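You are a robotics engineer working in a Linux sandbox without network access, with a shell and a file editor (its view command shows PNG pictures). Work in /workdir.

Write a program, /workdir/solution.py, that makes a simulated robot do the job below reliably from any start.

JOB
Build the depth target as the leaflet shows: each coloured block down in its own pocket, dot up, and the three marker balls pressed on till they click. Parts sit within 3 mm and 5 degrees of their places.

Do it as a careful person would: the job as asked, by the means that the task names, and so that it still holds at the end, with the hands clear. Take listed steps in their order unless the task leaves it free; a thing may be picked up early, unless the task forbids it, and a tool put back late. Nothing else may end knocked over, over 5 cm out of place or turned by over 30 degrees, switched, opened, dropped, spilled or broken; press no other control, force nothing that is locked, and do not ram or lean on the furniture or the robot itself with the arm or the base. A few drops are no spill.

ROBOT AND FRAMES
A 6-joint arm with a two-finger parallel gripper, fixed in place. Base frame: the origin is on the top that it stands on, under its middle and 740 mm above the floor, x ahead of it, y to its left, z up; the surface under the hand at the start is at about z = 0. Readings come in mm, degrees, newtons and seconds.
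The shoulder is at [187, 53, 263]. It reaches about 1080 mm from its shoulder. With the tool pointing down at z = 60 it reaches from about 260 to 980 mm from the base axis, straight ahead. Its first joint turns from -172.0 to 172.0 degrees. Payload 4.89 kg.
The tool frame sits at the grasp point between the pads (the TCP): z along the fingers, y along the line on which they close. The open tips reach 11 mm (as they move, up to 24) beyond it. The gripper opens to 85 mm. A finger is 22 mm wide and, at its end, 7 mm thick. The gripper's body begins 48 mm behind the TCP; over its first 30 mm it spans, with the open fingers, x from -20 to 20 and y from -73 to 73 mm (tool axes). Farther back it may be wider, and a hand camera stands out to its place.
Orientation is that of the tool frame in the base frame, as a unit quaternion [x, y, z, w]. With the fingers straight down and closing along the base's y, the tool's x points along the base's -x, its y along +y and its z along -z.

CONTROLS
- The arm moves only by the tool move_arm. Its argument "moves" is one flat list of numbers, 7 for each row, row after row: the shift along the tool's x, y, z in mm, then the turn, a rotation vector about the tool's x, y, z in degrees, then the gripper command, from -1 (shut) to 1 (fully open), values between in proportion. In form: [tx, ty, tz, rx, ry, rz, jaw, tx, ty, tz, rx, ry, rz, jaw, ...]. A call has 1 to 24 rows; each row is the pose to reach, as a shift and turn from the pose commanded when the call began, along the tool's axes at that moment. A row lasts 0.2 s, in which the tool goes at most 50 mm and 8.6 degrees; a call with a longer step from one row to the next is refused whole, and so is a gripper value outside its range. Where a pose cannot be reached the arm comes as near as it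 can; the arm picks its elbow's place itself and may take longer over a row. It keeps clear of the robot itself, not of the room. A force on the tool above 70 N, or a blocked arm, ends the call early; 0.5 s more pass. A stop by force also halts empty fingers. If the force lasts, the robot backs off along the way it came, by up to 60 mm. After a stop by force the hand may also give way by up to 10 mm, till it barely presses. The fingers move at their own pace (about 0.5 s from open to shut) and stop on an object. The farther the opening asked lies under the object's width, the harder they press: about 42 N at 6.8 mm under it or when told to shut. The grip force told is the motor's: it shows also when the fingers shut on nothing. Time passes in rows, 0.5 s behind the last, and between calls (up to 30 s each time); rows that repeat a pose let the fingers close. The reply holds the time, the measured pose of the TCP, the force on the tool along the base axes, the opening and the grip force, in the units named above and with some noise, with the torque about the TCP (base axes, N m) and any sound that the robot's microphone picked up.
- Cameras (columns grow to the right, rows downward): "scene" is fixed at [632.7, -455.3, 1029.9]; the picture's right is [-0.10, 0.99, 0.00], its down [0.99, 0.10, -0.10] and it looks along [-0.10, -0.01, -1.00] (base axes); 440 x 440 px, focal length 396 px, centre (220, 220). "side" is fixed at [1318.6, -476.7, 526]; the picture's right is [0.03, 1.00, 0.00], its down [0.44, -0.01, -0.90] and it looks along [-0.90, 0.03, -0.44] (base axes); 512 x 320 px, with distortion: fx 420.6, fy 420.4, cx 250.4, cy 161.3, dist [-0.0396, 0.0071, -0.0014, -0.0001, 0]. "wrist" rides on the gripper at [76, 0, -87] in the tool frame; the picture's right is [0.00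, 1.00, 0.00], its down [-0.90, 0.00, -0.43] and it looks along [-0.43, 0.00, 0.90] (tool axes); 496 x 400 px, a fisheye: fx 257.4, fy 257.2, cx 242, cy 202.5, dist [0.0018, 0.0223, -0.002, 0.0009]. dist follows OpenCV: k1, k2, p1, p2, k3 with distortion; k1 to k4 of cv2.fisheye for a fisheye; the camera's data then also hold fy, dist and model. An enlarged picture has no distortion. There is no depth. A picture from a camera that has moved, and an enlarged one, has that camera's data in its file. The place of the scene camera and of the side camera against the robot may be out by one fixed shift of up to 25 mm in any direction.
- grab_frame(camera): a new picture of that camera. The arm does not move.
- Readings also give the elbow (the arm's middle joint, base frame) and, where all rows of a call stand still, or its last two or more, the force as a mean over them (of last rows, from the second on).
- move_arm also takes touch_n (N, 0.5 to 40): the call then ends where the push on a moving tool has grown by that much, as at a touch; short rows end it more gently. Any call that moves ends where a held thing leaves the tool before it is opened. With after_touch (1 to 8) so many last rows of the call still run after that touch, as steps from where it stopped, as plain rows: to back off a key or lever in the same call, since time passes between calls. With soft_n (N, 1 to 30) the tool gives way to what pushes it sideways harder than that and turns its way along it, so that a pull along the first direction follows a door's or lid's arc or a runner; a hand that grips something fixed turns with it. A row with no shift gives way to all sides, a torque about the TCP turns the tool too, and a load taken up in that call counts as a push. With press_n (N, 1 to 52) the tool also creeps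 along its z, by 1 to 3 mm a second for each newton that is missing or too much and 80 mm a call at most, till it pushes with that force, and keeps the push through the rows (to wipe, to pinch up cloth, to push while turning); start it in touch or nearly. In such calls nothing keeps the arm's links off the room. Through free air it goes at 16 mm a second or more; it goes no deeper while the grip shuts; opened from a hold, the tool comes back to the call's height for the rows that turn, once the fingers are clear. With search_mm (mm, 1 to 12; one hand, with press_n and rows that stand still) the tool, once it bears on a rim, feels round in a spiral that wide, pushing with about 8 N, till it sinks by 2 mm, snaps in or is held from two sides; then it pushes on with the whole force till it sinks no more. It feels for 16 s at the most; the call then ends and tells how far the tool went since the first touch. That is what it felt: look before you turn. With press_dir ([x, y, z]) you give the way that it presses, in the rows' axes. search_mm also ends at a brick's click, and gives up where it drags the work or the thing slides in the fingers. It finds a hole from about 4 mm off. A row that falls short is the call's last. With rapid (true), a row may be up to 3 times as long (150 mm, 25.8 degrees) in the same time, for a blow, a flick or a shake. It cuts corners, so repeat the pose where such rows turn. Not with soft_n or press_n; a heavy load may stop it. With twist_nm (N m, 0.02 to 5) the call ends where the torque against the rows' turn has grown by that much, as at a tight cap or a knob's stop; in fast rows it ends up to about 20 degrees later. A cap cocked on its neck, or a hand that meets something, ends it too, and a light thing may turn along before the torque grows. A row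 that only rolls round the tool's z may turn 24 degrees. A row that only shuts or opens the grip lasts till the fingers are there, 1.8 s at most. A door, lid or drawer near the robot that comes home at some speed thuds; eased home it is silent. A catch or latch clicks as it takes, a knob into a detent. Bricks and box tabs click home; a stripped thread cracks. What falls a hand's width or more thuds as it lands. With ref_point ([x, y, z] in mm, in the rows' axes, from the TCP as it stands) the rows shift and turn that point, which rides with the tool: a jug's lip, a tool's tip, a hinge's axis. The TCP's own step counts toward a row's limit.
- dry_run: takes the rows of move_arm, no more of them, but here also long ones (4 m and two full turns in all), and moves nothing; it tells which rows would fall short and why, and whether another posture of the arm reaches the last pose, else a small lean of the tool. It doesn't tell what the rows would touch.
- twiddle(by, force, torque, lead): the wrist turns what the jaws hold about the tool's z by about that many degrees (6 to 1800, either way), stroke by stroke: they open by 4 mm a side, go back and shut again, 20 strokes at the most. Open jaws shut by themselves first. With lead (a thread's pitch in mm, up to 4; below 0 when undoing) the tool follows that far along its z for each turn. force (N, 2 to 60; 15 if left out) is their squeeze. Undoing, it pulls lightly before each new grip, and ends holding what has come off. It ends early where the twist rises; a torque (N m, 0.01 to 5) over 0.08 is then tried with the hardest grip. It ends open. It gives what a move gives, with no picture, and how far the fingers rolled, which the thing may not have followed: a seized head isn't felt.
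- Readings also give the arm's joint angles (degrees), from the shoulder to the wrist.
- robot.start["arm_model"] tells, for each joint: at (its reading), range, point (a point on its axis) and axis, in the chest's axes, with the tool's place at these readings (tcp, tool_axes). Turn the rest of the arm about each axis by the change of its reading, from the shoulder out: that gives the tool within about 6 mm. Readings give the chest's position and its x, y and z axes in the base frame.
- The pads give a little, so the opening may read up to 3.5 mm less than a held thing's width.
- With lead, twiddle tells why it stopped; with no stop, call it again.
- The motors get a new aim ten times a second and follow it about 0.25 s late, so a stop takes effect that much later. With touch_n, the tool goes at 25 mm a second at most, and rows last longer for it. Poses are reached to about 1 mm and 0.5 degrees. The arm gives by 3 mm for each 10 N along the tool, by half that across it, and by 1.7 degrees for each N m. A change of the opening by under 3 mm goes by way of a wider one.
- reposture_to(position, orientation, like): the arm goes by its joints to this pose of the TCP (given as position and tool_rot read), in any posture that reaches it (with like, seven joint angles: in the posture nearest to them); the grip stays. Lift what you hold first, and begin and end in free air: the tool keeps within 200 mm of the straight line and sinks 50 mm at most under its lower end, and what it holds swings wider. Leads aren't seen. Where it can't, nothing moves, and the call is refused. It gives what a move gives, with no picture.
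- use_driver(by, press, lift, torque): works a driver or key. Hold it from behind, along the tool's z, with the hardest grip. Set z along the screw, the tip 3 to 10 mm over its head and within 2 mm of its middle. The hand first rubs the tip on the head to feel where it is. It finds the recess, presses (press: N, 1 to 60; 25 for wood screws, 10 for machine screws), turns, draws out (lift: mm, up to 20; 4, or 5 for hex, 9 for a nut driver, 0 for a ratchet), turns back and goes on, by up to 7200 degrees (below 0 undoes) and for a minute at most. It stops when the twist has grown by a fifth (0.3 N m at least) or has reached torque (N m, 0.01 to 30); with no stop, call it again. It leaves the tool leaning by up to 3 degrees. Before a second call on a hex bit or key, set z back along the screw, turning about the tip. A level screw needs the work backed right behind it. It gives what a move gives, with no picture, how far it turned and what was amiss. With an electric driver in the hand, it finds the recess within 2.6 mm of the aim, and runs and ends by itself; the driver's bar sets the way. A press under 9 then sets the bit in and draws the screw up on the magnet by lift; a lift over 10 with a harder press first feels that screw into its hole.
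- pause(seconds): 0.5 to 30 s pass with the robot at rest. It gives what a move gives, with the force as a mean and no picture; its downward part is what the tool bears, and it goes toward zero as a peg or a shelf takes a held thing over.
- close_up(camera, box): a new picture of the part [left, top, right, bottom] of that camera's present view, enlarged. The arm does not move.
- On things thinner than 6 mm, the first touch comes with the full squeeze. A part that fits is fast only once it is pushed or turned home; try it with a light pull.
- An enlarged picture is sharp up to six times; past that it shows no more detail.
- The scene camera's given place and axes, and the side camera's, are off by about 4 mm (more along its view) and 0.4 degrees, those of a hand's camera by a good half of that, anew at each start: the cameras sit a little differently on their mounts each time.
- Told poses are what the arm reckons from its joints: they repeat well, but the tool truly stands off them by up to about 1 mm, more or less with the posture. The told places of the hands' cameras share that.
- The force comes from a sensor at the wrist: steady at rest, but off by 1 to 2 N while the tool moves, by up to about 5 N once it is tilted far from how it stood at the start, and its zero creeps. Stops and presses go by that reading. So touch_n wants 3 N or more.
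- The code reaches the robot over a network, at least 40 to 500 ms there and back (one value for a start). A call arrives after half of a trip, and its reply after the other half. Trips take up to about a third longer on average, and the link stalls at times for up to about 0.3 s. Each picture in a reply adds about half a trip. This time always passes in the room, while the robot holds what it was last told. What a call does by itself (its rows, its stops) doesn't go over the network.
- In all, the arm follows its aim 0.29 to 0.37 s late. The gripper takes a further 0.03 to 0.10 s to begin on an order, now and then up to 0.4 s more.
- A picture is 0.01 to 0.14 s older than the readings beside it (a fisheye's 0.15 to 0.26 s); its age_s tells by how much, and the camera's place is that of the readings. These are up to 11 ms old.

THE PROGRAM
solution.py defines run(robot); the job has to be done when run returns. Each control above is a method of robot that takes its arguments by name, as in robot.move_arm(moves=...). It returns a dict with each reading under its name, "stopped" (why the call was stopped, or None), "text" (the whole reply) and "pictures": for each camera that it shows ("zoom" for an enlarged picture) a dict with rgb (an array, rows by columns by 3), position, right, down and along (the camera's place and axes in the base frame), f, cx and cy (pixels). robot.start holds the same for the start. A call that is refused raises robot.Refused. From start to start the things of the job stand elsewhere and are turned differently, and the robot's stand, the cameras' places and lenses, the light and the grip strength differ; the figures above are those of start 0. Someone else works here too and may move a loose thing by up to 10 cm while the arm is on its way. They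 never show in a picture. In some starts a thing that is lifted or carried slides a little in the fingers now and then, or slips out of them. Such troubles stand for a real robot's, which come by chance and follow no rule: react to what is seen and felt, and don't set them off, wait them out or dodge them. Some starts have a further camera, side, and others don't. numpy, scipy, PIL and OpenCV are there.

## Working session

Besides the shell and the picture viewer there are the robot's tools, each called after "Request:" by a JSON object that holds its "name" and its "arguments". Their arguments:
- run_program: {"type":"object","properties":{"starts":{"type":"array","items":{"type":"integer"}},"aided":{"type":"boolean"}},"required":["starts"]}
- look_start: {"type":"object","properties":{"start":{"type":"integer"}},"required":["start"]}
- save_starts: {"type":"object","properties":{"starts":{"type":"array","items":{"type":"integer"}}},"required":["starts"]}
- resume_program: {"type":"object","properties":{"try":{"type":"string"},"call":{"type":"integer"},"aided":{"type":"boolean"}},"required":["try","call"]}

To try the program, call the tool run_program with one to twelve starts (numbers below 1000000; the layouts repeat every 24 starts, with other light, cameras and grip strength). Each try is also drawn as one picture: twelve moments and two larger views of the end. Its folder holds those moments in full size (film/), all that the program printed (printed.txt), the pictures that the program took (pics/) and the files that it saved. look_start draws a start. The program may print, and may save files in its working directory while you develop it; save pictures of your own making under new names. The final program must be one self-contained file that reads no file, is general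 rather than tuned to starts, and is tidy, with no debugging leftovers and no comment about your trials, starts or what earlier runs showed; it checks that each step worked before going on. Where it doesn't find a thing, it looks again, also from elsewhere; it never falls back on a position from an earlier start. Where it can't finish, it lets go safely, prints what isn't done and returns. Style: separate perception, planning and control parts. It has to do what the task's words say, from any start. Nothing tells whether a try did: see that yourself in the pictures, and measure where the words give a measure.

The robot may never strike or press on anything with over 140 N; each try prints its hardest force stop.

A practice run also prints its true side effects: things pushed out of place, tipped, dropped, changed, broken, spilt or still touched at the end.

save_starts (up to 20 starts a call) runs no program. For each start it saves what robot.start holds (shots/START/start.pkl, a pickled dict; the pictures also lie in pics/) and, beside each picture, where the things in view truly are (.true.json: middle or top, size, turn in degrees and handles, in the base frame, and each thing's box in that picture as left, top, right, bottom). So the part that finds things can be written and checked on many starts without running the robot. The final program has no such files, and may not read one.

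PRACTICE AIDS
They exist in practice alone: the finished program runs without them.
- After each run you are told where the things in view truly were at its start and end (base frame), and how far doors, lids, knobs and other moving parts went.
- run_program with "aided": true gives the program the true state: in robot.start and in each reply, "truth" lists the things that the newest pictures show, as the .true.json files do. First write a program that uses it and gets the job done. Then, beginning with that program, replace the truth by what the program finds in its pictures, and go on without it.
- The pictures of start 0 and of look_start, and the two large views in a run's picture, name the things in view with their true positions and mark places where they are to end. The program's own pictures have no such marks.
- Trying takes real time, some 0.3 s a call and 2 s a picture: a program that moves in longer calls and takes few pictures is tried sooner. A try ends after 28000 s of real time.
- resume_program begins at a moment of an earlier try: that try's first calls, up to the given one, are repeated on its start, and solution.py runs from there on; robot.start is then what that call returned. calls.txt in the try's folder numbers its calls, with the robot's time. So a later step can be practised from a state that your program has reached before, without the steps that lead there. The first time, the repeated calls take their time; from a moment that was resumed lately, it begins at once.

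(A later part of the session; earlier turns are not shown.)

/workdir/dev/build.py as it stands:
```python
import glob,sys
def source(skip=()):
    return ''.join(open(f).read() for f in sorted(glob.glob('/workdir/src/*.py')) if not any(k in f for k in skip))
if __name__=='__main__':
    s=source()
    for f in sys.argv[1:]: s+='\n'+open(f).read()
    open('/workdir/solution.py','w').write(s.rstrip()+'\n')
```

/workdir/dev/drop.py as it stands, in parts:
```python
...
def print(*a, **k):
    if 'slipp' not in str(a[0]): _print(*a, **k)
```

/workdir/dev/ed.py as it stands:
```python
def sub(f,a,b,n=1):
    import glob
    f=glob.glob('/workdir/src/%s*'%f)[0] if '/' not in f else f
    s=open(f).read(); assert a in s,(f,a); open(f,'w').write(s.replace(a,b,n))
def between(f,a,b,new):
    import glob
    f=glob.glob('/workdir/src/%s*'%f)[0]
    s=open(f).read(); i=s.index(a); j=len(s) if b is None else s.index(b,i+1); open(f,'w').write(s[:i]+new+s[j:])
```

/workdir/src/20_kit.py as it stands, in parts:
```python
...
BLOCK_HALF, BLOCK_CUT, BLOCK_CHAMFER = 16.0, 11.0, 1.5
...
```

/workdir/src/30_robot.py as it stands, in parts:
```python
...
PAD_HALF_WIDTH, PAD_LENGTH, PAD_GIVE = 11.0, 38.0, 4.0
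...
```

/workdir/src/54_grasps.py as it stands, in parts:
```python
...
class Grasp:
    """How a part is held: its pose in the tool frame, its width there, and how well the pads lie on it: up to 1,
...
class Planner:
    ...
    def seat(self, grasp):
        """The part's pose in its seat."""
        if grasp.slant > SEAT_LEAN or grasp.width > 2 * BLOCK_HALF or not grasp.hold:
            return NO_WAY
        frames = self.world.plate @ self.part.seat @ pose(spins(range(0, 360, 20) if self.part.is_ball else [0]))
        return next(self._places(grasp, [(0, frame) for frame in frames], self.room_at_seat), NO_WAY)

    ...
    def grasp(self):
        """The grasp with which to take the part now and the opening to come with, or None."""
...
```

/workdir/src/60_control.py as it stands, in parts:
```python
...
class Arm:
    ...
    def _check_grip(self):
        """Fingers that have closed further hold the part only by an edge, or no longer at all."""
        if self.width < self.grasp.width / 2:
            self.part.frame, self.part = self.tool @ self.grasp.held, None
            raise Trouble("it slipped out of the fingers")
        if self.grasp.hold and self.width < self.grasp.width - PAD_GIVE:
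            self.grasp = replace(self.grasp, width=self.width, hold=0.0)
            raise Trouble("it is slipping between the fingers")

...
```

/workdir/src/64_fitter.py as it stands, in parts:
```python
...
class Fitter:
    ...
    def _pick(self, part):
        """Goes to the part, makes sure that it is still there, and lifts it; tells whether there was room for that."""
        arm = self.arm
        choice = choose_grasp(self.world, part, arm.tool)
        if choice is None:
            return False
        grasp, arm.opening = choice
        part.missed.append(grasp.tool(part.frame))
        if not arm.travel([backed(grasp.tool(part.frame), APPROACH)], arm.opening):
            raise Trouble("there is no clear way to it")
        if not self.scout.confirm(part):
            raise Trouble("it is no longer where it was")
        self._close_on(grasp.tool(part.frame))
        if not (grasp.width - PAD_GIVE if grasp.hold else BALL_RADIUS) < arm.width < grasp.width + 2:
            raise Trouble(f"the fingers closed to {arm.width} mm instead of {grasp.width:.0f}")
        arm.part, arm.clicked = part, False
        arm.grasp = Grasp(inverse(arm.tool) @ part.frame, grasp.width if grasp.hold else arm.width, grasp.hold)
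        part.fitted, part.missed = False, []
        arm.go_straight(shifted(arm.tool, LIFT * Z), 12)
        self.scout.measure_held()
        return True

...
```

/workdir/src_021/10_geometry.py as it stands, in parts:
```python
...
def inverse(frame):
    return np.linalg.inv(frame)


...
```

```bash
cd /workdir; python - <<'E'
exec(open('dev/ed.py').read())
sub('64','Grasp(inverse(arm.tool) @ part.frame, grasp.width if grasp.hold else arm.width, grasp.hold)','Grasp(inverse(arm.tool) @ part.frame, arm.width, grasp.hold)')
sub('60','self.width < self.grasp.width - PAD_GIVE:','self.width < self.grasp.width - 1:')
sub('54','grasp.width > 2 * BLOCK_HALF or','grasp.width > 2 * BLOCK_HALF + 2 or')
E
grep -n "PAD_GIVE\|\.width" src/*.py | cut -c1-170; python dev/build.py dev/trace.py; sed -n 390,394p runs/024_start116/calls.txt
```

```text
src/30_robot.py:7:PAD_HALF_WIDTH, PAD_LENGTH, PAD_GIVE = 11.0, 38.0, 4.0
src/54_grasps.py:184:        return ranked(costed, lambda frame: (room.crowding(grasp.tool(frame), grasp.width, TIGHT_JAW_ROOM), frame))
src/54_grasps.py:194:        if grasp.slant > SEAT_LEAN or grasp.width > 2 * BLOCK_HALF + 2 or not grasp.hold:
src/54_grasps.py:203:        if angle(tool[:3, 2], -Z) < WORK_LEAN and hand_boxes(grasp.width).at(tool).lowest() > GROUND_GAP - self.slack:
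src/54_grasps.py:212:            cost = self.room.crowding(tool, grasp.width, JAW_ROOM)
src/54_grasps.py:213:            tight = self.room.crowding(tool, grasp.width, TIGHT_JAW_ROOM) + 0.5 if cost > 0.5 else np.inf
src/54_grasps.py:214:            opening = grasp.width + (JAW_ROOM if cost < tight else TIGHT_JAW_ROOM)
src/54_grasps.py:264:        fingertips = hand_boxes(grasp.width).at(grasp.tool(as_held)).lowest()
src/60_control.py:29:        self.width = max(0, min(round(reply["grip_width"]), JAW_SPAN))
src/60_control.py:54:        if self.width < self.grasp.width / 2:
src/60_control.py:57:        if self.grasp.hold and self.width < self.grasp.width - 1:
src/60_control.py:58:            self.grasp = replace(self.grasp, width=self.width, hold=0.0)
src/60_control.py:81:            legs = route(self.tool, goal, self.world, opening or self.width, self.load, self.part)
src/62_scout.py:21:        hand = hand_boxes(self.arm.width) + (self.arm.load if with_load else Boxes())
src/62_scout.py:194:            arm.grasp = Grasp(inverse(arm.tool) @ fit.frame, arm.grasp.width, arm.grasp.hold)
src/64_fitter.py:55:        arm.go_straight(lifted(arm.tool, arm.width, Boxes(), PARKING_LEVEL))
src/64_fitter.py:95:        if not (grasp.width - PAD_GIVE if grasp.hold else BALL_RADIUS) < arm.width < grasp.width + 2:
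src/64_fitter.py:96:            raise Trouble(f"the fingers closed to {arm.width} mm instead of {grasp.width:.0f}")
src/64_fitter.py:98:        arm.grasp = Grasp(inverse(arm.tool) @ part.frame, arm.width, grasp.hold)
src/64_fitter.py:117:        if arm.opening == 0 and arm.width > 2:
src/64_fitter.py:118:            arm.set_opening(min(arm.width + TIGHT_JAW_ROOM, JAW_SPAN))
390 808.1 s move_arm
391 809.6 s move_arm
392 811.2 s move_arm
393 811.5 s close_up
394 815.7 s move_arm
```

Request:
{"name": "run_program", "arguments": {"starts": [116]}}

```text
start 116: the program ran to its end; ended at 919 s after 445 calls; force stops 0; side effects: none; picture: runs/025_start116/film.png
truly, at the start (base frame, mm): target plate middle [719.0, -135.0, 45.0], turned -180.0 degrees; white block middle [807.0, -318.0, 16.0], turned -11.0 degrees; red block middle [568.0, -301.0, 27.0], turned 35.0 degrees; blue block middle [354.0, -90.0, 16.0], turned -119.0 degrees; yellow block middle [649.0, -279.0, 24.0], turned 159.0 degrees; green block middle [487.0, -221.0, 28.0], turned 87.0 degrees; purple block middle [886.0, -135.0, 22.0], turned -18.0 degrees; orange block middle [1003.0, -243.0, 31.0], turned -77.0 degrees; teal block middle [397.0, -267.0, 20.0], turned 69.0 degrees; marker ball middle [907.0, 42.0, 24.0], turned 73.0 degrees; marker ball middle [557.0, -54.0, 24.0], turned -105.0 degrees; marker ball middle [869.0, 35.0, 24.0], turned 16.0 degrees; target kit board middle [719.0, -95.0, 5.0], turned -180.0 degrees
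truly, at the end (base frame, mm): target plate middle [719.0, -135.0, 45.0], turned 180.0 degrees; white block middle [809.0, -165.0, 51.0], turned 180.0 degrees; red block middle [749.0, -165.0, 45.0], turned 90.0 degrees; blue block middle [689.0, -165.0, 48.0], turned -90.0 degrees; yellow block middle [629.0, -165.0, 42.0], turned 0.0 degrees; green block middle [809.0, -105.0, 36.0], turned -90.0 degrees; purple block middle [749.0, -105.0, 30.0], turned 180.0 degrees; orange block middle [689.0, -105.0, 39.0], turned 0.0 degrees; teal block middle [629.0, -105.0, 33.0], turned 90.0 degrees; marker ball middle [829.0, -218.0, 86.0], turned 61.0 degrees; marker ball middle [659.0, -52.0, 56.0], turned -103.0 degrees; marker ball middle [609.0, -218.0, 71.0], turned -10.0 degrees; target kit board middle [719.0, -95.0, 5.0], turned -180.0 degrees; leaflet middle [821.0, -473.0, 133.0], turned 180.0 degrees
The orange block: it slipped out of the fingers.
The orange block: the arm was stopped on its way: stopped in row 3: the held thing left the tool; the commanded pose is now the measured one.
The orange block: it slipped out of the fingers.
All parts are fitted.
```

```bash
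cd /workdir; n=$(grep -n "TROUBLE" runs/025_start116/log.txt | head -1 | cut -d: -f1); sed -n "$((n-10)),$((n+62))p" runs/025_start116/log.txt | grep -v "_look_anew\|=> True" | cut -c1-210
```

```text
    . #301 t639 rows4  [994.7, -243.5, 80.5] F [0.9, 0.5, -2.4] w 32.0 27.7  
    fit_held orange [994.7 -243.5 80.5 yaw-167.0 lean159.8] [0.0 -0.9 21.5 yaw-90.0 lean160.0] (v112) -> Fit(0.90 [1001.7 -241.6 60.6 yaw-76.8 lean0.8]) 0.4s
  _carry_to_seat orange block
    . #303 t645 rows20  [688.6, -112.3, 151.2] F [-0.34, 0.45, 0.19] w 32.0 27.8  
    refit_plate [718.2 -135.3 28.1 yaw179.8 lean0.1] (v113) -> Fit(0.96 [718.3 -135.3 28.0 yaw179.8 lean0.1]) 0.0s
    fit_held orange [688.6 -112.3 151.2 yaw-90.2 lean158.8] [0.1 0.2 21.2 yaw-90.0 lean159.1] (v114) -> Fit(0.93 [688.5 -104.5 131.7 yaw-0.2 lean0.5]) 0.4s
    => [30.0 -30.0 11.0 yaw180.0 lean0.0]
  _insert_block [30.0 -30.0 11.0 yaw180.0 lean0.0]
    * #306 t650 rows15 {'touch_n': 5} [688.0, -112.5, 94.9] F [-2.1, 1.1, 6.2] w 0.0 18.3 stopped in row 14: the force on the tool changed by as much  
  _insert_block TROUBLE it slipped out of the fingers
advance TROUBLE it slipped out of the fingers
recover 
  . #307 t651 rows3  [688.0, -112.5, 94.9] F [-2.16, 1.25, 6.04] w 0.0 18.3  
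  * #308 t653 rows5  [688.7, -117.6, 103.9] F [-0.1, -0.1, 1.8] w 0.0 20.5 stopped in row 3: the held thing left the tool; the commande 
recover TROUBLE the arm was stopped on its way: stopped in row 3: the held thing left the tool; the commanded pose is now the measured one
recover 
  . #309 t654 rows3  [688.5, -117.4, 104.4] F [0.15, 0.14, 0.6] w 0.0 20.5  
  . #310 t656 rows5  [688.3, -134.7, 151.1] F [0.0, 0.2, 0.2] w 0.0 20.5  
  find orange block
    . #311 t660 rows14  [692.3, -78.1, 277.7] F [0.22, 0.75, -1.02] w 0.0 20.5  
    . #313 t663 rows9  [686.7, -103.4, 278.8] F [0.56, 1.14, -0.26] w 0.0 21.1  
    _try_places orange block (v115 v116) [ 687.9 -104.8   25. ] ([ 688.4 -105.2   39.1])
      candidates orange (v115 v116) [ 687.9 -104.8   25. ] -> ([ 689.4 -110.2   40.1] [ 695.4 -112.2   75.1] [ 699.4 -114.2  100.1]) 0.1s
      recognise orange [ 688.4 -105.2   39.1] (v115 v116) -> Fit(0.92 [691.9 -110.3 46.0 yaw14.4 lean69.4]) 2.4s
      inspect orange block [ 691.9 -110.3   46. ]
          . #315 t668 rows10  [691.7, -127.5, 184.1] F [0.0, 0.37, 0.56] w 0.0 20.6  
        recognise orange [ 691.9 -110.3   46. ] (v117) -> Fit(0.97 [692.1 -110.6 45.0 yaw14.5 lean69.4]) 1.6s
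          . #317 t675 rows16  [703.3, -51.7, 171.4] F [-0.44, 0.5, -1.19] w 0.0 20.2  
        recognise orange [ 692.1 -110.6   45. ] (v117 v118) -> Fit(0.89 [692.0 -110.3 44.7 yaw14.6 lean69.2]) 1.3s
advance orange block
  _pick orange block
    choose_grasp orange block [703.3 -51.7 171.4 yaw-25.1 lean155.0] -> (Grasp(w32 slant50.0 hold0.41 at [ 0.   0.  21.6]) 39.00) 0.5s
    . #319 t682 rows24  [717.5, -106.3, 150.1] F [-0.6, 0.6, 0.7] w 38.9 0.1  
    . #320 t686 rows12  [723.5, -124.0, 107.7] F [-0.8, -0.2, 2.0] w 38.9 0.2  
    confirm orange block
      fit_shape orange [692.0 -110.3 44.7 yaw14.6 lean69.2] (v119) (2 1.50 1 1) (1 1 0.30 1 1) -> Fit(0.92 [692.6 -109.8 46.3 yaw13.6 lean68.4]) 0.0s
    . #322 t687 rows2  [719.9, -121.5, 100.1] F [-1.1, -0.1, 1.8] w 38.9 0.0  
    * #323 t690 rows7 {'touch_n': 5} [705.9, -115.5, 72.3] F [-0.9, 0.0, 2.2] w 38.9 0.1  
    * #324 t692 rows5 {'touch_n': 4} [702.0, -113.7, 65.9] F [-1.0, -0.5, 1.8] w 38.9 0.0  
    . #325 t693 rows2  [702.0, -113.6, 65.9] F [-0.7, -0.43, 1.95] w 32.0 27.8  
    . #326 t695 rows4  [701.7, -113.1, 95.6] F [-0.7, -0.2, 0.4] w 32.0 27.6  
    fit_held orange [701.7 -113.1 95.6 yaw96.8 lean151.3] [-0.3 0.5 22.1 yaw89.9 lean129.9] (v120) -> Fit(0.90 [691.9 -110.0 75.4 yaw13.7 lean67.9]) 0.4s
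  _carry_to_seat orange block
  _set_down orange block
    plan.resting_place Grasp(w32 slant49.4 hold0.41 at [-1.1  0.1 22.7]) -> [503.2 -143.6 31.0 yaw-150.0 lean0.0] 0.1s
    . #328 t701 rows24  [561.6, -147.4, 148.2] F [-1.0, -1.0, 2.4] w 32.0 28.0  
    * #329 t704 rows12  [512.2, -159.0, 73.8] F [-1.3, -1.3, 3.0] w 0.0 22.9 stopped in row 12: the held thing left the tool; the command {'heard': 'thud'}
  _set_down TROUBLE it slipped out of the fingers
advance TROUBLE it slipped out of the fingers
recover 
  . #330 t706 rows3  [512.2, -159.0, 73.9] F [-1.38, -1.1, 2.96] w 0.0 22.8  
  . #331 t708 rows5  [531.0, -192.4, 106.7] F [-1.9, -1.1, 2.5] w 0.0 22.5  
  find orange block
    . #332 t714 rows24  [597.7, -172.2, 252.3] F [-0.8, 0.1, 0.7] w 0.0 22.4  
    . #333 t715 rows5  [600.6, -171.2, 257.9] F [-0.7, 0.27, 0.63] w 0.0 22.4  
    . #335 t718 rows7  [575.8, -213.6, 257.7] F [-0.5, 0.25, 1.23] w 0.0 22.1  
    _try_places orange block (v121 v122) [ 503.1 -143.5   25. ] ()
      candidates orange (v121 v122) [ 503.1 -143.5   25. ] -> ([ 517.1 -171.5   22. ]) 0.1s
      recognise orange [ 517.1 -171.5   22. ] (v121 v122) -> Fit(0.88 [517.8 -172.1 28.0 yaw120.9 lean83.8]) 1.7s
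      inspect orange block [ 517.8 -172.1   28. ]
          . #337 t724 rows13  [595.0, -198.3, 140.9] F [-1.05, -0.57, 1.66] w 0.0 22.5  
        recognise orange [ 517.8 -172.1   28. ] (v123) -> Fit(0.97 [517.7 -172.6 27.0 yaw-151.3 lean90.6]) 1.6s
```

```bash
cd /workdir; python dev/build.py; cp solution.py dev/solution_clean_026.py; cp -r src src_026; wc -l solution.py; awk 'length>120' solution.py | wc -l; python -m pyflakes solution.py 2>&1 | head -3; python - <<'E'
import ast,re,collections
s=open('/workdir/solution.py').read(); t=ast.parse(s)
words=collections.Counter(re.findall(r'[A-Za-z_]\w*',s))
names=set()
for n in ast.walk(t):
    if isinstance(n,(ast.FunctionDef,ast.ClassDef)): names.add(n.name)
    if isinstance(n,ast.Name) and isinstance(n.ctx,ast.Store): names.add(n.id)
    if isinstance(n,ast.alias): names.add(n.asname or n.name)
print('unused',[n for n in names if words[n]<2])
print([l.strip()[:110] for l in s.splitlines() if re.search(r'open\(|pickle|truth|trial|layout|\bprint\(|debug|TODO',l)])
E
sed -n 1,20p solution.py; grep -n "#" solution.py | grep -v "====" | cut -c1-150
```

```text
2037 solution.py
0
python3.13: No module named pyflakes
unused ['run', '__add__']
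['print(f"The {fitter.handled.name}: {trouble}.")', 'print(f"Stopping: {error}.")', 'print("Not done: " + ", ".join(left) if left else "All parts are fitted.")']
"""Builds the depth target: eight keyed blocks into their pockets, then three marker balls onto their posts.

The file has these parts: geometry, the kit, the robot, perception, planning, control, and the job that uses them.
Lengths are in mm and angles in degrees; a pose is a 4 x 4 matrix in the base frame unless said otherwise.
"""
import collections
import contextlib
import functools
import heapq
import itertools
import re
from dataclasses import dataclass, field, replace

import cv2
import numpy as np
from numpy.lib.stride_tricks import sliding_window_view
from scipy import ndimage, sparse
from scipy.spatial.transform import Rotation


22:# Geometry
181:# The kit, as the leaflet shows it
194:# The plate's frame lies in the middle of its top, with the label at its lower left.
195:# In the leaflet's order: colour, height, the pocket's middle, and the turn that takes the cut corner there from +x+y.
248:# Each shape gives the outline that an eye sees of it, in the shape's frame, as points, directions and signs.
249:# A sign of 1 says that the edge is brighter on its left, -1 on its right, 0 that this is not known.
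452:# The robot
532:# Perception: pictures and edge fitting
708:# Perception: the pose of a block or a ball
717:# Turned end for end a block looks much the same, so only orientations with the dot's end up or level are tried.
846:# Perception: finding things on the table
849:# Hue and strength of each colour, measured against the grey of the board.
1020:    # Of the white block only the top stands out, so it is sought where that lies when it stands and when it is down.
1065:# Planning: routes and viewpoints
1167:# Planning: grasps, and where to take a part
1458:# Control: the arm
1562:# Control: looking
1791:# Control: handling the parts
1991:# The job
2034:        except Exception as error:  # Whatever ends the work, the hand still lets go and what is left is told.
```

Request:
{"name": "run_program", "arguments": {"starts": [124,125,126,127,128,129,130,131,132,133,134,135]}}

```text
start 124: the program ran to its end; ended at 691 s after 376 calls; force stops 0; side effects: none; picture: runs/026_start124/film.png
truly, at the start (base frame, mm): target plate middle [505.0, -356.0, 45.0], turned 135.0 degrees; white block middle [555.0, -561.0, 43.0], turned -136.0 degrees; red block middle [246.0, -184.0, 37.0], turned -42.0 degrees; blue block middle [294.0, -368.0, 30.0], turned -71.0 degrees; yellow block middle [725.0, -407.0, 34.0], turned 12.0 degrees; green block middle [375.0, -84.0, 28.0], turned -49.0 degrees; purple block middle [597.0, -148.0, 18.0], turned 104.0 degrees; orange block middle [824.0, -462.0, 31.0], turned -58.0 degrees; teal block middle [544.0, -81.0, 15.0], turned -126.0 degrees; marker ball middle [751.0, -569.0, 9.0], turned -156.0 degrees; marker ball middle [623.0, -286.0, 24.0], turned 121.0 degrees; marker ball middle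 [677.0, -251.0, 24.0], turned -60.0 degrees; target kit board middle [533.0, -328.0, 5.0], turned 135.0 degrees
truly, at the end (base frame, mm): target plate middle [505.0, -356.0, 45.0], turned 135.0 degrees; white block middle [547.0, -441.0, 51.0], turned 135.0 degrees; red block middle [505.0, -398.0, 45.0], turned 45.0 degrees; blue block middle [462.0, -356.0, 48.0], turned -135.0 degrees; yellow block middle [420.0, -313.0, 42.0], turned -45.0 degrees; green block middle [590.0, -398.0, 36.0], turned -135.0 degrees; purple block middle [547.0, -355.0, 30.0], turned 135.0 degrees; orange block middle [505.0, -313.0, 39.0], turned -45.0 degrees; teal block middle [462.0, -271.0, 33.0], turned 45.0 degrees; marker ball middle [524.0, -492.0, 86.0], turned 29.0 degrees; marker ball middle [521.0, -255.0, 56.0], turned 108.0 degrees; marker ball middle [368.0, -337.0, 71.0], turned -95.0 degrees; target kit board middle [533.0, -328.0, 5.0], turned 135.0 degrees; leaflet middle [298.0, -624.0, 133.0], turned 135.0 degrees
The green block: it slipped out of the fingers.
All parts are fitted.

start 125: the program ran to its end; ended at 613 s after 338 calls; force stops 0; side effects: none; picture: runs/026_start125/film.png
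truly, at the start (base frame, mm): target plate middle [719.0, -85.0, 45.0], turned -180.0 degrees; white block middle [1008.0, -53.0, 43.0], turned -25.0 degrees; red block middle [734.0, 55.0, 37.0], turned 88.0 degrees; blue block middle [508.0, 60.0, 40.0], turned 58.0 degrees; yellow block middle [797.0, -245.0, 24.0], turned -58.0 degrees; green block middle [374.0, -131.0, 16.0], turned -37.0 degrees; purple block middle [944.0, 20.0, 22.0], turned -1.0 degrees; orange block middle [998.0, 34.0, 31.0], turned 140.0 degrees; teal block middle [654.0, -239.0, 15.0], turned -89.0 degrees; marker ball middle [890.0, -198.0, 24.0], turned 57.0 degrees; marker ball middle [394.0, 61.0, 14.0], turned 117.0 degrees; marker ball middle [924.0, 76.0, 24.0], turned 95.0 degrees; leaflet middle [785.0, -394.0, 133.0], turned 178.0 degrees; target kit board middle [719.0, -45.0, 5.0], turned -180.0 degrees
truly, at the end (base frame, mm): target plate middle [719.0, -85.0, 45.0], turned -180.0 degrees; white block middle [809.0, -115.0, 51.0], turned -179.0 degrees; red block middle [749.0, -115.0, 45.0], turned 90.0 degrees; blue block middle [689.0, -115.0, 48.0], turned -90.0 degrees; yellow block middle [629.0, -115.0, 42.0], turned 0.0 degrees; green block middle [809.0, -55.0, 36.0], turned -89.0 degrees; purple block middle [748.0, -54.0, 30.0], turned 180.0 degrees; orange block middle [689.0, -55.0, 39.0], turned 0.0 degrees; teal block middle [628.0, -55.0, 33.0], turned 90.0 degrees; marker ball middle [609.0, -168.0, 71.0], turned 54.0 degrees; marker ball middle [829.0, -168.0, 86.0], turned 100.0 degrees; marker ball middle [659.0, -2.0, 56.0], turned 95.0 degrees; target kit board middle [719.0, -45.0, 5.0], turned -180.0 degrees; leaflet middle [785.0, -394.0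, 133.0], turned 178.0 degrees
All parts are fitted.

start 126: the program ran to its end; ended at 693 s after 392 calls; force stops 0; side effects: none; picture: runs/026_start126/film.png
truly, at the start (base frame, mm): target plate middle [379.0, -498.0, 45.0], turned 135.0 degrees; white block middle [452.0, -684.0, 43.0], turned -58.0 degrees; red block middle [171.0, -293.0, 37.0], turned -160.0 degrees; blue block middle [151.0, -427.0, 40.0], turned 53.0 degrees; yellow block middle [495.0, -634.0, 34.0], turned -109.0 degrees; green block middle [315.0, -326.0, 28.0], turned -167.0 degrees; purple block middle [599.0, -767.0, 12.0], turned 95.0 degrees; orange block middle [649.0, -601.0, 31.0], turned -85.0 degrees; teal block middle [396.0, -257.0, 25.0], turned -31.0 degrees; marker ball middle [558.0, -418.0, 24.0], turned 112.0 degrees; marker ball middle [236.0, -176.0, 14.0], turned -160.0 degrees; marker ball middle [481.0, -298.0, 9.0], turned -64.0 degrees
truly, at the end (base frame, mm): target plate middle [379.0, -498.0, 45.0], turned 135.0 degrees; white block middle [421.0, -583.0, 51.0], turned 135.0 degrees; red block middle [378.0, -541.0, 45.0], turned 45.0 degrees; blue block middle [336.0, -498.0, 48.0], turned -135.0 degrees; yellow block middle [293.0, -456.0, 42.0], turned -45.0 degrees; green block middle [464.0, -541.0, 36.0], turned -135.0 degrees; purple block middle [421.0, -499.0, 30.0], turned 135.0 degrees; orange block middle [379.0, -456.0, 39.0], turned -45.0 degrees; teal block middle [336.0, -413.0, 33.0], turned 45.0 degrees; marker ball middle [242.0, -479.0, 71.0], turned 75.0 degrees; marker ball middle [398.0, -635.0, 86.0], turned -170.0 degrees; marker ball middle [395.0, -397.0, 56.0], turned 59.0 degrees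; target kit board middle [407.0, -470.0, 5.0], turned 135.0 degrees; leaflet middle [221.0, -803.0, 133.0], turned 140.0 degrees
The yellow block: it slipped out of the fingers.
The purple block: it slipped out of the fingers.
The ball for the tall post: it is no longer where it was.
All parts are fitted.

start 127: the program ran to its end; ended at 606 s after 329 calls; force stops 0; side effects: none; picture: runs/026_start127/film.png
truly, at the start (base frame, mm): target plate middle [720.0, -135.0, 45.0], turned -180.0 degrees; white block middle [951.0, -295.0, 33.0], turned -131.0 degrees; red block middle [489.0, 45.0, 37.0], turned -51.0 degrees; blue block middle [538.0, -40.0, 40.0], turned 165.0 degrees; yellow block middle [1018.0, -190.0, 34.0], turned 153.0 degrees; green block middle [604.0, 42.0, 28.0], turned 113.0 degrees; purple block middle [975.0, 30.0, 22.0], turned 54.0 degrees; orange block middle [819.0, -303.0, 21.0], turned -84.0 degrees; teal block middle [570.0, -277.0, 15.0], turned -157.0 degrees; marker ball middle [860.0, 63.0, 24.0], turned 55.0 degrees; marker ball middle [672.0, 84.0, 14.0], turned -77.0 degrees; marker ball middle [748.0, 4.0, 24.0], turned 132.0 degrees; target kit board middle [720.0, -95.0, 5.0], turned -180.0 degrees; leaflet middle [769.0, -452.0, 133.0], turned 178.0 degrees
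truly, at the end (base frame, mm): target plate middle [720.0, -135.0, 45.0], turned -180.0 degrees; white block middle [810.0, -165.0, 51.0], turned 180.0 degrees; red block middle [750.0, -165.0, 45.0], turned 90.0 degrees; blue block middle [690.0, -165.0, 48.0], turned -90.0 degrees; yellow block middle [630.0, -165.0, 42.0], turned 0.0 degrees; green block middle [810.0, -105.0, 36.0], turned -89.0 degrees; purple block middle [750.0, -105.0, 30.0], turned 179.0 degrees; orange block middle [690.0, -105.0, 39.0], turned 0.0 degrees; teal block middle [630.0, -105.0, 33.0], turned 90.0 degrees; marker ball middle [610.0, -218.0, 71.0], turned 24.0 degrees; marker ball middle [830.0, -218.0, 86.0], turned -93.0 degrees; marker ball middle [660.0, -52.0, 56.0], turned 120.0 degrees; target kit board middle [720.0, -95.0, 5.0], turned -180.0 degrees; leaflet middle [769.0, -452.0, 133.0], turned 178.0 degrees
All parts are fitted.

start 128: the program ran to its end; ended at 5 s after 3 calls; force stops 0; side effects: none; picture: runs/026_start128/film.png
truly, at the start (base frame, mm): target plate middle [570.0, 165.0, 45.0], turned -180.0 degrees; white block middle [810.0, 255.0, 43.0], turned 112.0 degrees; red block middle [310.0, 309.0, 37.0], turned 123.0 degrees; blue block middle [600.0, 3.0, 30.0], turned -4.0 degrees; yellow block middle [929.0, 293.0, 16.0], turned 130.0 degrees; green block middle [452.0, 329.0, 28.0], turned -8.0 degrees; purple block middle [912.0, 85.0, 12.0], turned -166.0 degrees; orange block middle [707.0, 15.0, 21.0], turned 172.0 degrees; teal block middle [363.0, 180.0, 25.0], turned 49.0 degrees; marker ball middle [756.0, 319.0, 24.0], turned 5.0 degrees; marker ball middle [728.0, 139.0, 24.0], turned -125.0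 degrees; marker ball middle [729.0, 362.0, 24.0], turned -52.0 degrees; leaflet middle [520.0, -136.0, 133.0], turned 178.0 degrees
truly, at the end (base frame, mm): target plate middle [570.0, 165.0, 45.0], turned -180.0 degrees; white block middle [810.0, 255.0, 43.0], turned 112.0 degrees; red block middle [310.0, 309.0, 37.0], turned 123.0 degrees; blue block middle [600.0, 3.0, 30.0], turned -4.0 degrees; yellow block middle [929.0, 293.0, 16.0], turned 130.0 degrees; green block middle [452.0, 329.0, 28.0], turned -8.0 degrees; purple block middle [912.0, 85.0, 12.0], turned -166.0 degrees; orange block middle [707.0, 15.0, 21.0], turned 172.0 degrees; teal block middle [363.0, 180.0, 25.0], turned 49.0 degrees; marker ball middle [756.0, 319.0, 24.0], turned 5.0 degrees; marker ball middle [728.0, 139.0, 24.0], turned -125.0 degrees; marker ball middle [729.0, 362.0, 24.0], turned -52.0 degrees; leaflet middle [520.0, -136.0, 133.0], turned 178.0 degrees
Stopping: the arm was stopped on its way: stopped in row 3: the arm was blocked (forearm on something outside); the commanded pose is now the measured one.
Not done: red block, white block, yellow block, blue block, purple block, green block, teal block, orange block, ball for the tall post, ball for the middle post, ball for the short post

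start 129: the program ran to its end; ended at 611 s after 337 calls; force stops 0; side effects: none; picture: runs/026_start129/film.png
truly, at the start (base frame, mm): target plate middle [366.0, -545.0, 45.0], turned -57.0 degrees; white block middle [534.0, -774.0, 43.0], turned -139.0 degrees; red block middle [365.0, -289.0, 37.0], turned -112.0 degrees; blue block middle [203.0, -406.0, 40.0], turned 41.0 degrees; yellow block middle [594.0, -660.0, 34.0], turned 175.0 degrees; green block middle [305.0, -239.0, 28.0], turned -98.0 degrees; purple block middle [667.0, -644.0, 22.0], turned 88.0 degrees; orange block middle [537.0, -893.0, 15.0], turned -145.0 degrees; teal block middle [118.0, -502.0, 15.0], turned 167.0 degrees; marker ball middle [574.0, -462.0, 14.0], turned -2.0 degrees; marker ball middle [236.0, -367.0, 24.0], turned 14.0 degrees; marker ball middle [514.0, -403.0, 14.0], turned 155.0 degrees; target kit board middle [399.0, -532.0, 5.0], turned 134.0 degrees
truly, at the end (base frame, mm): target plate middle [366.0, -545.0, 45.0], turned -57.0 degrees; white block middle [342.0, -454.0, 51.0], turned -57.0 degrees; red block middle [375.0, -504.0, 45.0], turned -147.0 degrees; blue block middle [408.0, -554.0, 48.0], turned 33.0 degrees; yellow block middle [441.0, -604.0, 42.0], turned 123.0 degrees; green block middle [292.0, -487.0, 36.0], turned 33.0 degrees; purple block middle [325.0, -537.0, 30.0], turned -57.0 degrees; orange block middle [357.0, -587.0, 39.0], turned 123.0 degrees; teal block middle [390.0, -637.0, 33.0], turned -147.0 degrees; marker ball middle [376.0, -408.0, 86.0], turned -23.0 degrees; marker ball middle [329.0, -641.0, 56.0], turned 8.0 degrees; marker ball middle [496.0, -592.0, 71.0], turned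 138.0 degrees; target kit board middle [399.0, -532.0, 5.0], turned 134.0 degrees; leaflet middle [110.0, -741.0, 133.0], turned 141.0 degrees
All parts are fitted.

start 130: the program ran to its end; ended at 610 s after 307 calls; force stops 0; side effects: none; picture: runs/026_start130/film.png
truly, at the start (base frame, mm): target plate middle [602.0, -119.0, 45.0], turned 109.0 degrees; white block middle [894.0, 59.0, 43.0], turned -160.0 degrees; red block middle [428.0, -125.0, 37.0], turned -107.0 degrees; blue block middle [408.0, -220.0, 30.0], turned 44.0 degrees; yellow block middle [852.0, -127.0, 34.0], turned -177.0 degrees; green block middle [382.0, 28.0, 28.0], turned -139.0 degrees; purple block middle [922.0, -229.0, 12.0], turned -113.0 degrees; orange block middle [963.0, -99.0, 21.0], turned -118.0 degrees; teal block middle [363.0, -72.0, 25.0], turned -29.0 degrees; marker ball middle [939.0, 11.0, 14.0], turned 140.0 degrees; marker ball middle [553.0, 101.0, 24.0], turned 24.0 degrees; marker ball middle [401.0, 90.0, 24.0], turned 68.0 degrees; leaflet middle [589.0, -392.0, 133.0], turned -180.0 degrees; target kit board middle [620.0, -45.0, 5.0], turned 180.0 degrees
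truly, at the end (base frame, mm): target plate middle [602.0, -119.0, 45.0], turned 108.0 degrees; white block middle [602.0, -214.0, 51.0], turned 108.0 degrees; red block middle [583.0, -157.0, 45.0], turned 18.0 degrees; blue block middle [564.0, -100.0, 48.0], turned -162.0 degrees; yellow block middle [545.0, -43.0, 42.0], turned -72.0 degrees; green block middle [659.0, -195.0, 36.0], turned -161.0 degrees; purple block middle [640.0, -138.0, 30.0], turned 108.0 degrees; orange block middle [621.0, -81.0, 39.0], turned -72.0 degrees; teal block middle [602.0, -24.0, 33.0], turned 19.0 degrees; marker ball middle [558.0, -250.0, 86.0], turned 122.0 degrees; marker ball middle [662.0, -36.0, 56.0], turned 21.0 degrees; marker ball middle [489.0, -41.0, 71.0], turned 48.0 degrees; target kit board middle [620.0, -45.0, 5.0], turned -180.0 degrees; leaflet middle [589.0, -392.0, 133.0], turned -180.0 degrees
The red block: it is no longer where it was.
All parts are fitted.

start 131: the program ran to its end; ended at 619 s after 341 calls; force stops 0; side effects: none; picture: runs/026_start131/film.png
truly, at the start (base frame, mm): target plate middle [522.0, -427.0, 45.0], turned 132.0 degrees; white block middle [373.0, -564.0, 33.0], turned -180.0 degrees; red block middle [347.0, -346.0, 37.0], turned -95.0 degrees; blue block middle [265.0, -365.0, 40.0], turned 163.0 degrees; yellow block middle [530.0, -708.0, 24.0], turned 69.0 degrees; green block middle [233.0, -437.0, 18.0], turned -14.0 degrees; purple block middle [651.0, -665.0, 22.0], turned -142.0 degrees; orange block middle [650.0, -295.0, 16.0], turned 73.0 degrees; teal block middle [329.0, -460.0, 25.0], turned -5.0 degrees; marker ball middle [666.0, -757.0, 24.0], turned -160.0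 degrees; marker ball middle [401.0, -186.0, 24.0], turned 30.0 degrees; marker ball middle [611.0, -284.0, 14.0], turned -12.0 degrees; target kit board middle [547.0, -468.0, 5.0], turned 135.0 degrees; leaflet middle [332.0, -735.0, 133.0], turned 136.0 degrees
truly, at the end (base frame, mm): target plate middle [522.0, -427.0, 45.0], turned 132.0 degrees; white block middle [559.0, -514.0, 51.0], turned 132.0 degrees; red block middle [519.0, -469.0, 45.0], turned 41.0 degrees; blue block middle [479.0, -424.0, 48.0], turned -139.0 degrees; yellow block middle [440.0, -379.0, 42.0], turned -48.0 degrees; green block middle [605.0, -474.0, 36.0], turned -138.0 degrees; purple block middle [565.0, -430.0, 30.0], turned 132.0 degrees; orange block middle [525.0, -384.0, 39.0], turned -48.0 degrees; teal block middle [485.0, -340.0, 33.0], turned 42.0 degrees; marker ball middle [387.0, -400.0, 71.0], turned -62.0 degrees; marker ball middle [544.0, -327.0, 56.0], turned 23.0 degrees; marker ball middle [533.0, -564.0, 86.0], turned -24.0 degrees; target kit board middle [547.0, -469.0, 5.0], turned 135.0 degrees; leaflet middle [332.0, -735.0, 133.0], turned 136.0 degrees
All parts are fitted.

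start 132: the program ran to its end; ended at 722 s after 344 calls; force stops 0; side effects: none; picture: runs/026_start132/film.png
truly, at the start (base frame, mm): target plate middle [449.0, -498.0, 45.0], turned 135.0 degrees; white block middle [719.0, -706.0, 33.0], turned -116.0 degrees; red block middle [340.0, -626.0, 27.0], turned -82.0 degrees; blue block middle [225.0, -535.0, 15.0], turned 122.0 degrees; yellow block middle [654.0, -792.0, 24.0], turned 29.0 degrees; green block middle [211.0, -464.0, 18.0], turned 131.0 degrees; purple block middle [595.0, -648.0, 22.0], turned -35.0 degrees; orange block middle [497.0, -698.0, 31.0], turned 101.0 degrees; teal block middle [304.0, -177.0, 15.0], turned -40.0 degrees; marker ball middle [454.0, -732.0, 14.0], turned 168.0 degrees; marker ball middle [707.0, -488.0, 24.0], turned -125.0 degrees; marker ball middle [511.0, -382.0, 24.0], turned 86.0 degrees; target kit board middle [477.0, -470.0, 5.0], turned 135.0 degrees
truly, at the end (base frame, mm): target plate middle [449.0, -498.0, 45.0], turned 135.0 degrees; white block middle [492.0, -583.0, 51.0], turned 135.0 degrees; red block middle [449.0, -541.0, 45.0], turned 45.0 degrees; blue block middle [407.0, -499.0, 48.0], turned -135.0 degrees; yellow block middle [364.0, -456.0, 42.0], turned -45.0 degrees; green block middle [534.0, -541.0, 36.0], turned -135.0 degrees; purple block middle [492.0, -499.0, 30.0], turned 135.0 degrees; orange block middle [449.0, -456.0, 39.0], turned -45.0 degrees; teal block middle [407.0, -414.0, 33.0], turned 45.0 degrees; marker ball middle [468.0, -635.0, 86.0], turned 173.0 degrees; marker ball middle [313.0, -479.0, 71.0], turned -160.0 degrees; marker ball middle [465.0, -397.0, 56.0], turned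 88.0 degrees; target kit board middle [477.0, -470.0, 5.0], turned 135.0 degrees; leaflet middle [248.0, -750.0, 133.0], turned 136.0 degrees
All parts are fitted.

start 133: the program ran to its end; ended at 674 s after 363 calls; force stops 0; side effects: none; picture: runs/026_start133/film.png
truly, at the start (base frame, mm): target plate middle [670.0, -135.0, 45.0], turned 180.0 degrees; white block middle [1027.0, -191.0, 33.0], turned 25.0 degrees; red block middle [471.0, -67.0, 37.0], turned -30.0 degrees; blue block middle [314.0, 4.0, 16.0], turned 89.0 degrees; yellow block middle [725.0, -288.0, 24.0], turned 27.0 degrees; green block middle [338.0, -116.0, 22.0], turned 62.0 degrees; purple block middle [590.0, 3.0, 22.0], turned 132.0 degrees; orange block middle [858.0, -101.0, 31.0], turned 129.0 degrees; teal block middle [481.0, 44.0, 25.0], turned 118.0 degrees; marker ball middle [963.0, -131.0, 24.0], turned -136.0 degrees; marker ball middle [865.0, 44.0, 24.0], turned 158.0 degrees; marker ball middle [485.0, -254.0, 24.0], turned -10.0 degrees
truly, at the end (base frame, mm): target plate middle [670.0, -135.0, 45.0], turned 180.0 degrees; white block middle [760.0, -165.0, 51.0], turned 180.0 degrees; red block middle [700.0, -165.0, 45.0], turned 90.0 degrees; blue block middle [640.0, -165.0, 48.0], turned -90.0 degrees; yellow block middle [580.0, -165.0, 42.0], turned 0.0 degrees; green block middle [760.0, -105.0, 36.0], turned -89.0 degrees; purple block middle [700.0, -105.0, 30.0], turned 180.0 degrees; orange block middle [640.0, -105.0, 39.0], turned 0.0 degrees; teal block middle [580.0, -105.0, 33.0], turned 90.0 degrees; marker ball middle [780.0, -218.0, 86.0], turned -139.0 degrees; marker ball middle [610.0, -52.0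, 56.0], turned 141.0 degrees; marker ball middle [560.0, -218.0, 71.0], turned -3.0 degrees; target kit board middle [670.0, -95.0, 5.0], turned -180.0 degrees; leaflet middle [756.0, -467.0, 133.0], turned 179.0 degrees
The blue block: it is no longer where it was.
All parts are fitted.

start 134: the program ran to its end; ended at 634 s after 347 calls; force stops 0; side effects: none; picture: runs/026_start134/film.png
truly, at the start (base frame, mm): target plate middle [705.0, -179.0, 45.0], turned -83.0 degrees; white block middle [969.0, -262.0, 43.0], turned 72.0 degrees; red block middle [542.0, -61.0, 37.0], turned 22.0 degrees; blue block middle [628.0, 90.0, 16.0], turned 97.0 degrees; yellow block middle [1029.0, -139.0, 28.0], turned 42.0 degrees; green block middle [335.0, -2.0, 18.0], turned 18.0 degrees; purple block middle [872.0, -224.0, 22.0], turned 119.0 degrees; orange block middle [940.0, -173.0, 31.0], turned 133.0 degrees; teal block middle [546.0, -248.0, 25.0], turned 130.0 degrees; marker ball middle [866.0, 20.0, 24.0], turned -72.0 degrees; marker ball middle [466.0, 0.0, 24.0], turned -113.0 degrees; marker ball middle [917.0, -38.0, 24.0], turned -64.0 degrees; target kit board middle [694.0, -124.0, 5.0], turned -177.0 degrees
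truly, at the end (base frame, mm): target plate middle [705.0, -179.0, 45.0], turned -83.0 degrees; white block middle [723.0, -87.0, 51.0], turned -83.0 degrees; red block middle [731.0, -146.0, 45.0], turned -172.0 degrees; blue block middle [738.0, -206.0, 48.0], turned 7.0 degrees; yellow block middle [746.0, -265.0, 42.0], turned 97.0 degrees; green block middle [664.0, -94.0, 36.0], turned 7.0 degrees; purple block middle [671.0, -154.0, 30.0], turned -83.0 degrees; orange block middle [680.0, -212.0, 39.0], turned 97.0 degrees; teal block middle [687.0, -273.0, 33.0], turned -173.0 degrees; marker ball middle [630.0, -249.0, 56.0], turned -102.0 degrees; marker ball middle [774.0, -60.0, 86.0], turned -115.0 degrees; marker ball middle [801.0, -278.0, 71.0], turned -76.0 degrees; target kit board middle [694.0, -124.0, 5.0], turned -177.0 degrees; leaflet middle [750.0, -465.0, 133.0], turned 177.0 degrees
The purple block: it is no longer where it was.
All parts are fitted.

start 135: the program ran to its end; ended at 603 s after 327 calls; force stops 0; side effects: none; picture: runs/026_start135/film.png
truly, at the start (base frame, mm): target plate middle [769.0, -135.0, 45.0], turned 180.0 degrees; white block middle [924.0, -298.0, 33.0], turned 51.0 degrees; red block middle [562.0, 45.0, 37.0], turned -1.0 degrees; blue block middle [447.0, -301.0, 15.0], turned 145.0 degrees; yellow block middle [1025.0, -154.0, 34.0], turned 149.0 degrees; green block middle [500.0, -88.0, 28.0], turned 148.0 degrees; purple block middle [947.0, -4.0, 22.0], turned 165.0 degrees; orange block middle [1003.0, -284.0, 21.0], turned -141.0 degrees; teal block middle [682.0, -276.0, 15.0], turned 111.0 degrees; marker ball middle [931.0, -57.0, 24.0], turned -162.0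 degrees; marker ball middle [968.0, -185.0, 24.0], turned -80.0 degrees; marker ball middle [547.0, -148.0, 24.0], turned -72.0 degrees
truly, at the end (base frame, mm): target plate middle [768.0, -135.0, 45.0], turned 180.0 degrees; white block middle [859.0, -165.0, 51.0], turned 180.0 degrees; red block middle [799.0, -165.0, 45.0], turned 90.0 degrees; blue block middle [739.0, -165.0, 48.0], turned -90.0 degrees; yellow block middle [678.0, -165.0, 42.0], turned 0.0 degrees; green block middle [859.0, -105.0, 36.0], turned -90.0 degrees; purple block middle [799.0, -105.0, 30.0], turned 180.0 degrees; orange block middle [738.0, -105.0, 39.0], turned -1.0 degrees; teal block middle [678.0, -105.0, 33.0], turned 90.0 degrees; marker ball middle [709.0, -52.0, 56.0], turned -173.0 degrees; marker ball middle [878.0, -218.0, 86.0], turned -23.0 degrees; marker ball middle [658.0, -218.0, 71.0], turned -61.0 degrees; target kit board middle [769.0, -95.0, 5.0], turned -180.0 degrees; leaflet middle [685.0, -439.0, 133.0], turned -179.0 degrees
All parts are fitted.
```

```bash
cd /workdir; cat runs/026_start128/calls.txt runs/026_start128/printed.txt | cut -c1-300; ls runs/026_start128/pics runs/026_start128/film; ls runs | grep "start8$\|start32$\|start104$"; ls shots
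```

```text
1 2.1 s move_arm
2 3.5 s move_arm
3 4.7 s move_arm
Stopping: the arm was stopped on its way: stopped in row 3: the arm was blocked (forearm on something outside); the commanded pose is now the measured one.
Not done: red block, white block, yellow block, blue block, purple block, green block, teal block, orange block, ball for the tall post, ball for the middle post, ball for the short post
runs/026_start128/film:
00_0s.png
01_0s.png
02_0s.png
03_0s.png
04_0s.png
05_0s.png
06_5s.png
07_5s.png
08_5s.png
09_5s.png
10_5s.png
11_5s.png

runs/026_start128/pics:
000_scene.json
000_scene.png
000_side.json
000_side.png
000_wrist.json
000_wrist.png
012_start8
013_start8
015_start32
017_start104
0
1
10
11
12
13
14
15
16
17
18
19
2
20
21
22
23
3
4
5
6
7
8
9
```

View /workdir/runs/026_start128/film.png

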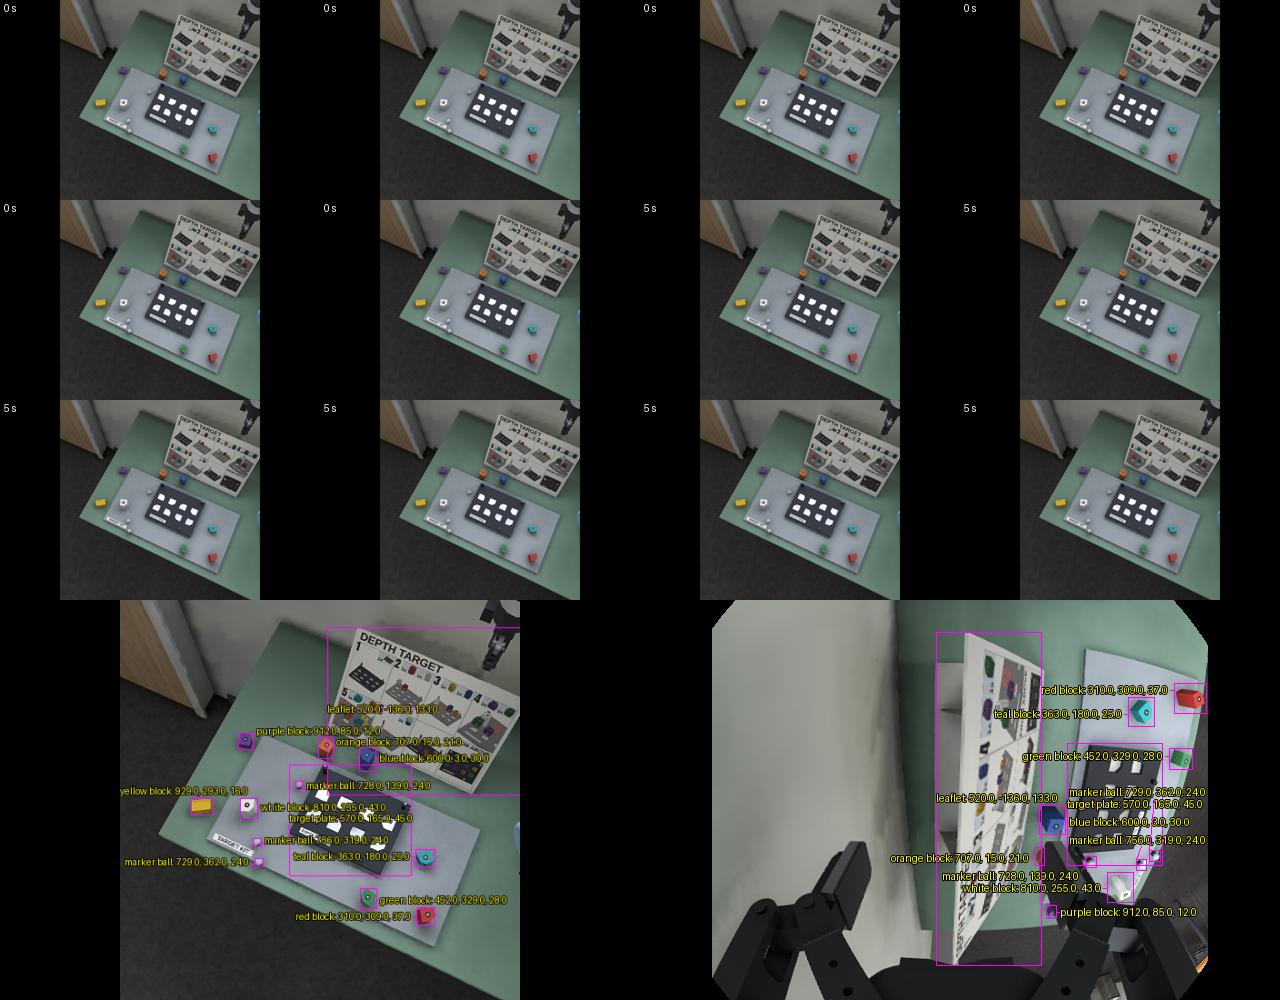

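Request:
{"name": "save_starts", "arguments": {"starts": [128,104,152,176,200]}}

```text
shots/128: start.pkl, pics/000_scene.true.json, pics/000_wrist.true.json, pics/000_side.true.json
shots/104: start.pkl, pics/000_scene.true.json, pics/000_wrist.true.json, pics/000_side.true.json
shots/152: start.pkl, pics/000_scene.true.json, pics/000_wrist.true.json, pics/000_side.true.json
shots/176: start.pkl, pics/000_scene.true.json, pics/000_wrist.true.json, pics/000_side.true.json
shots/200: start.pkl, pics/000_scene.true.json, pics/000_wrist.true.json, pics/000_side.true.json
```

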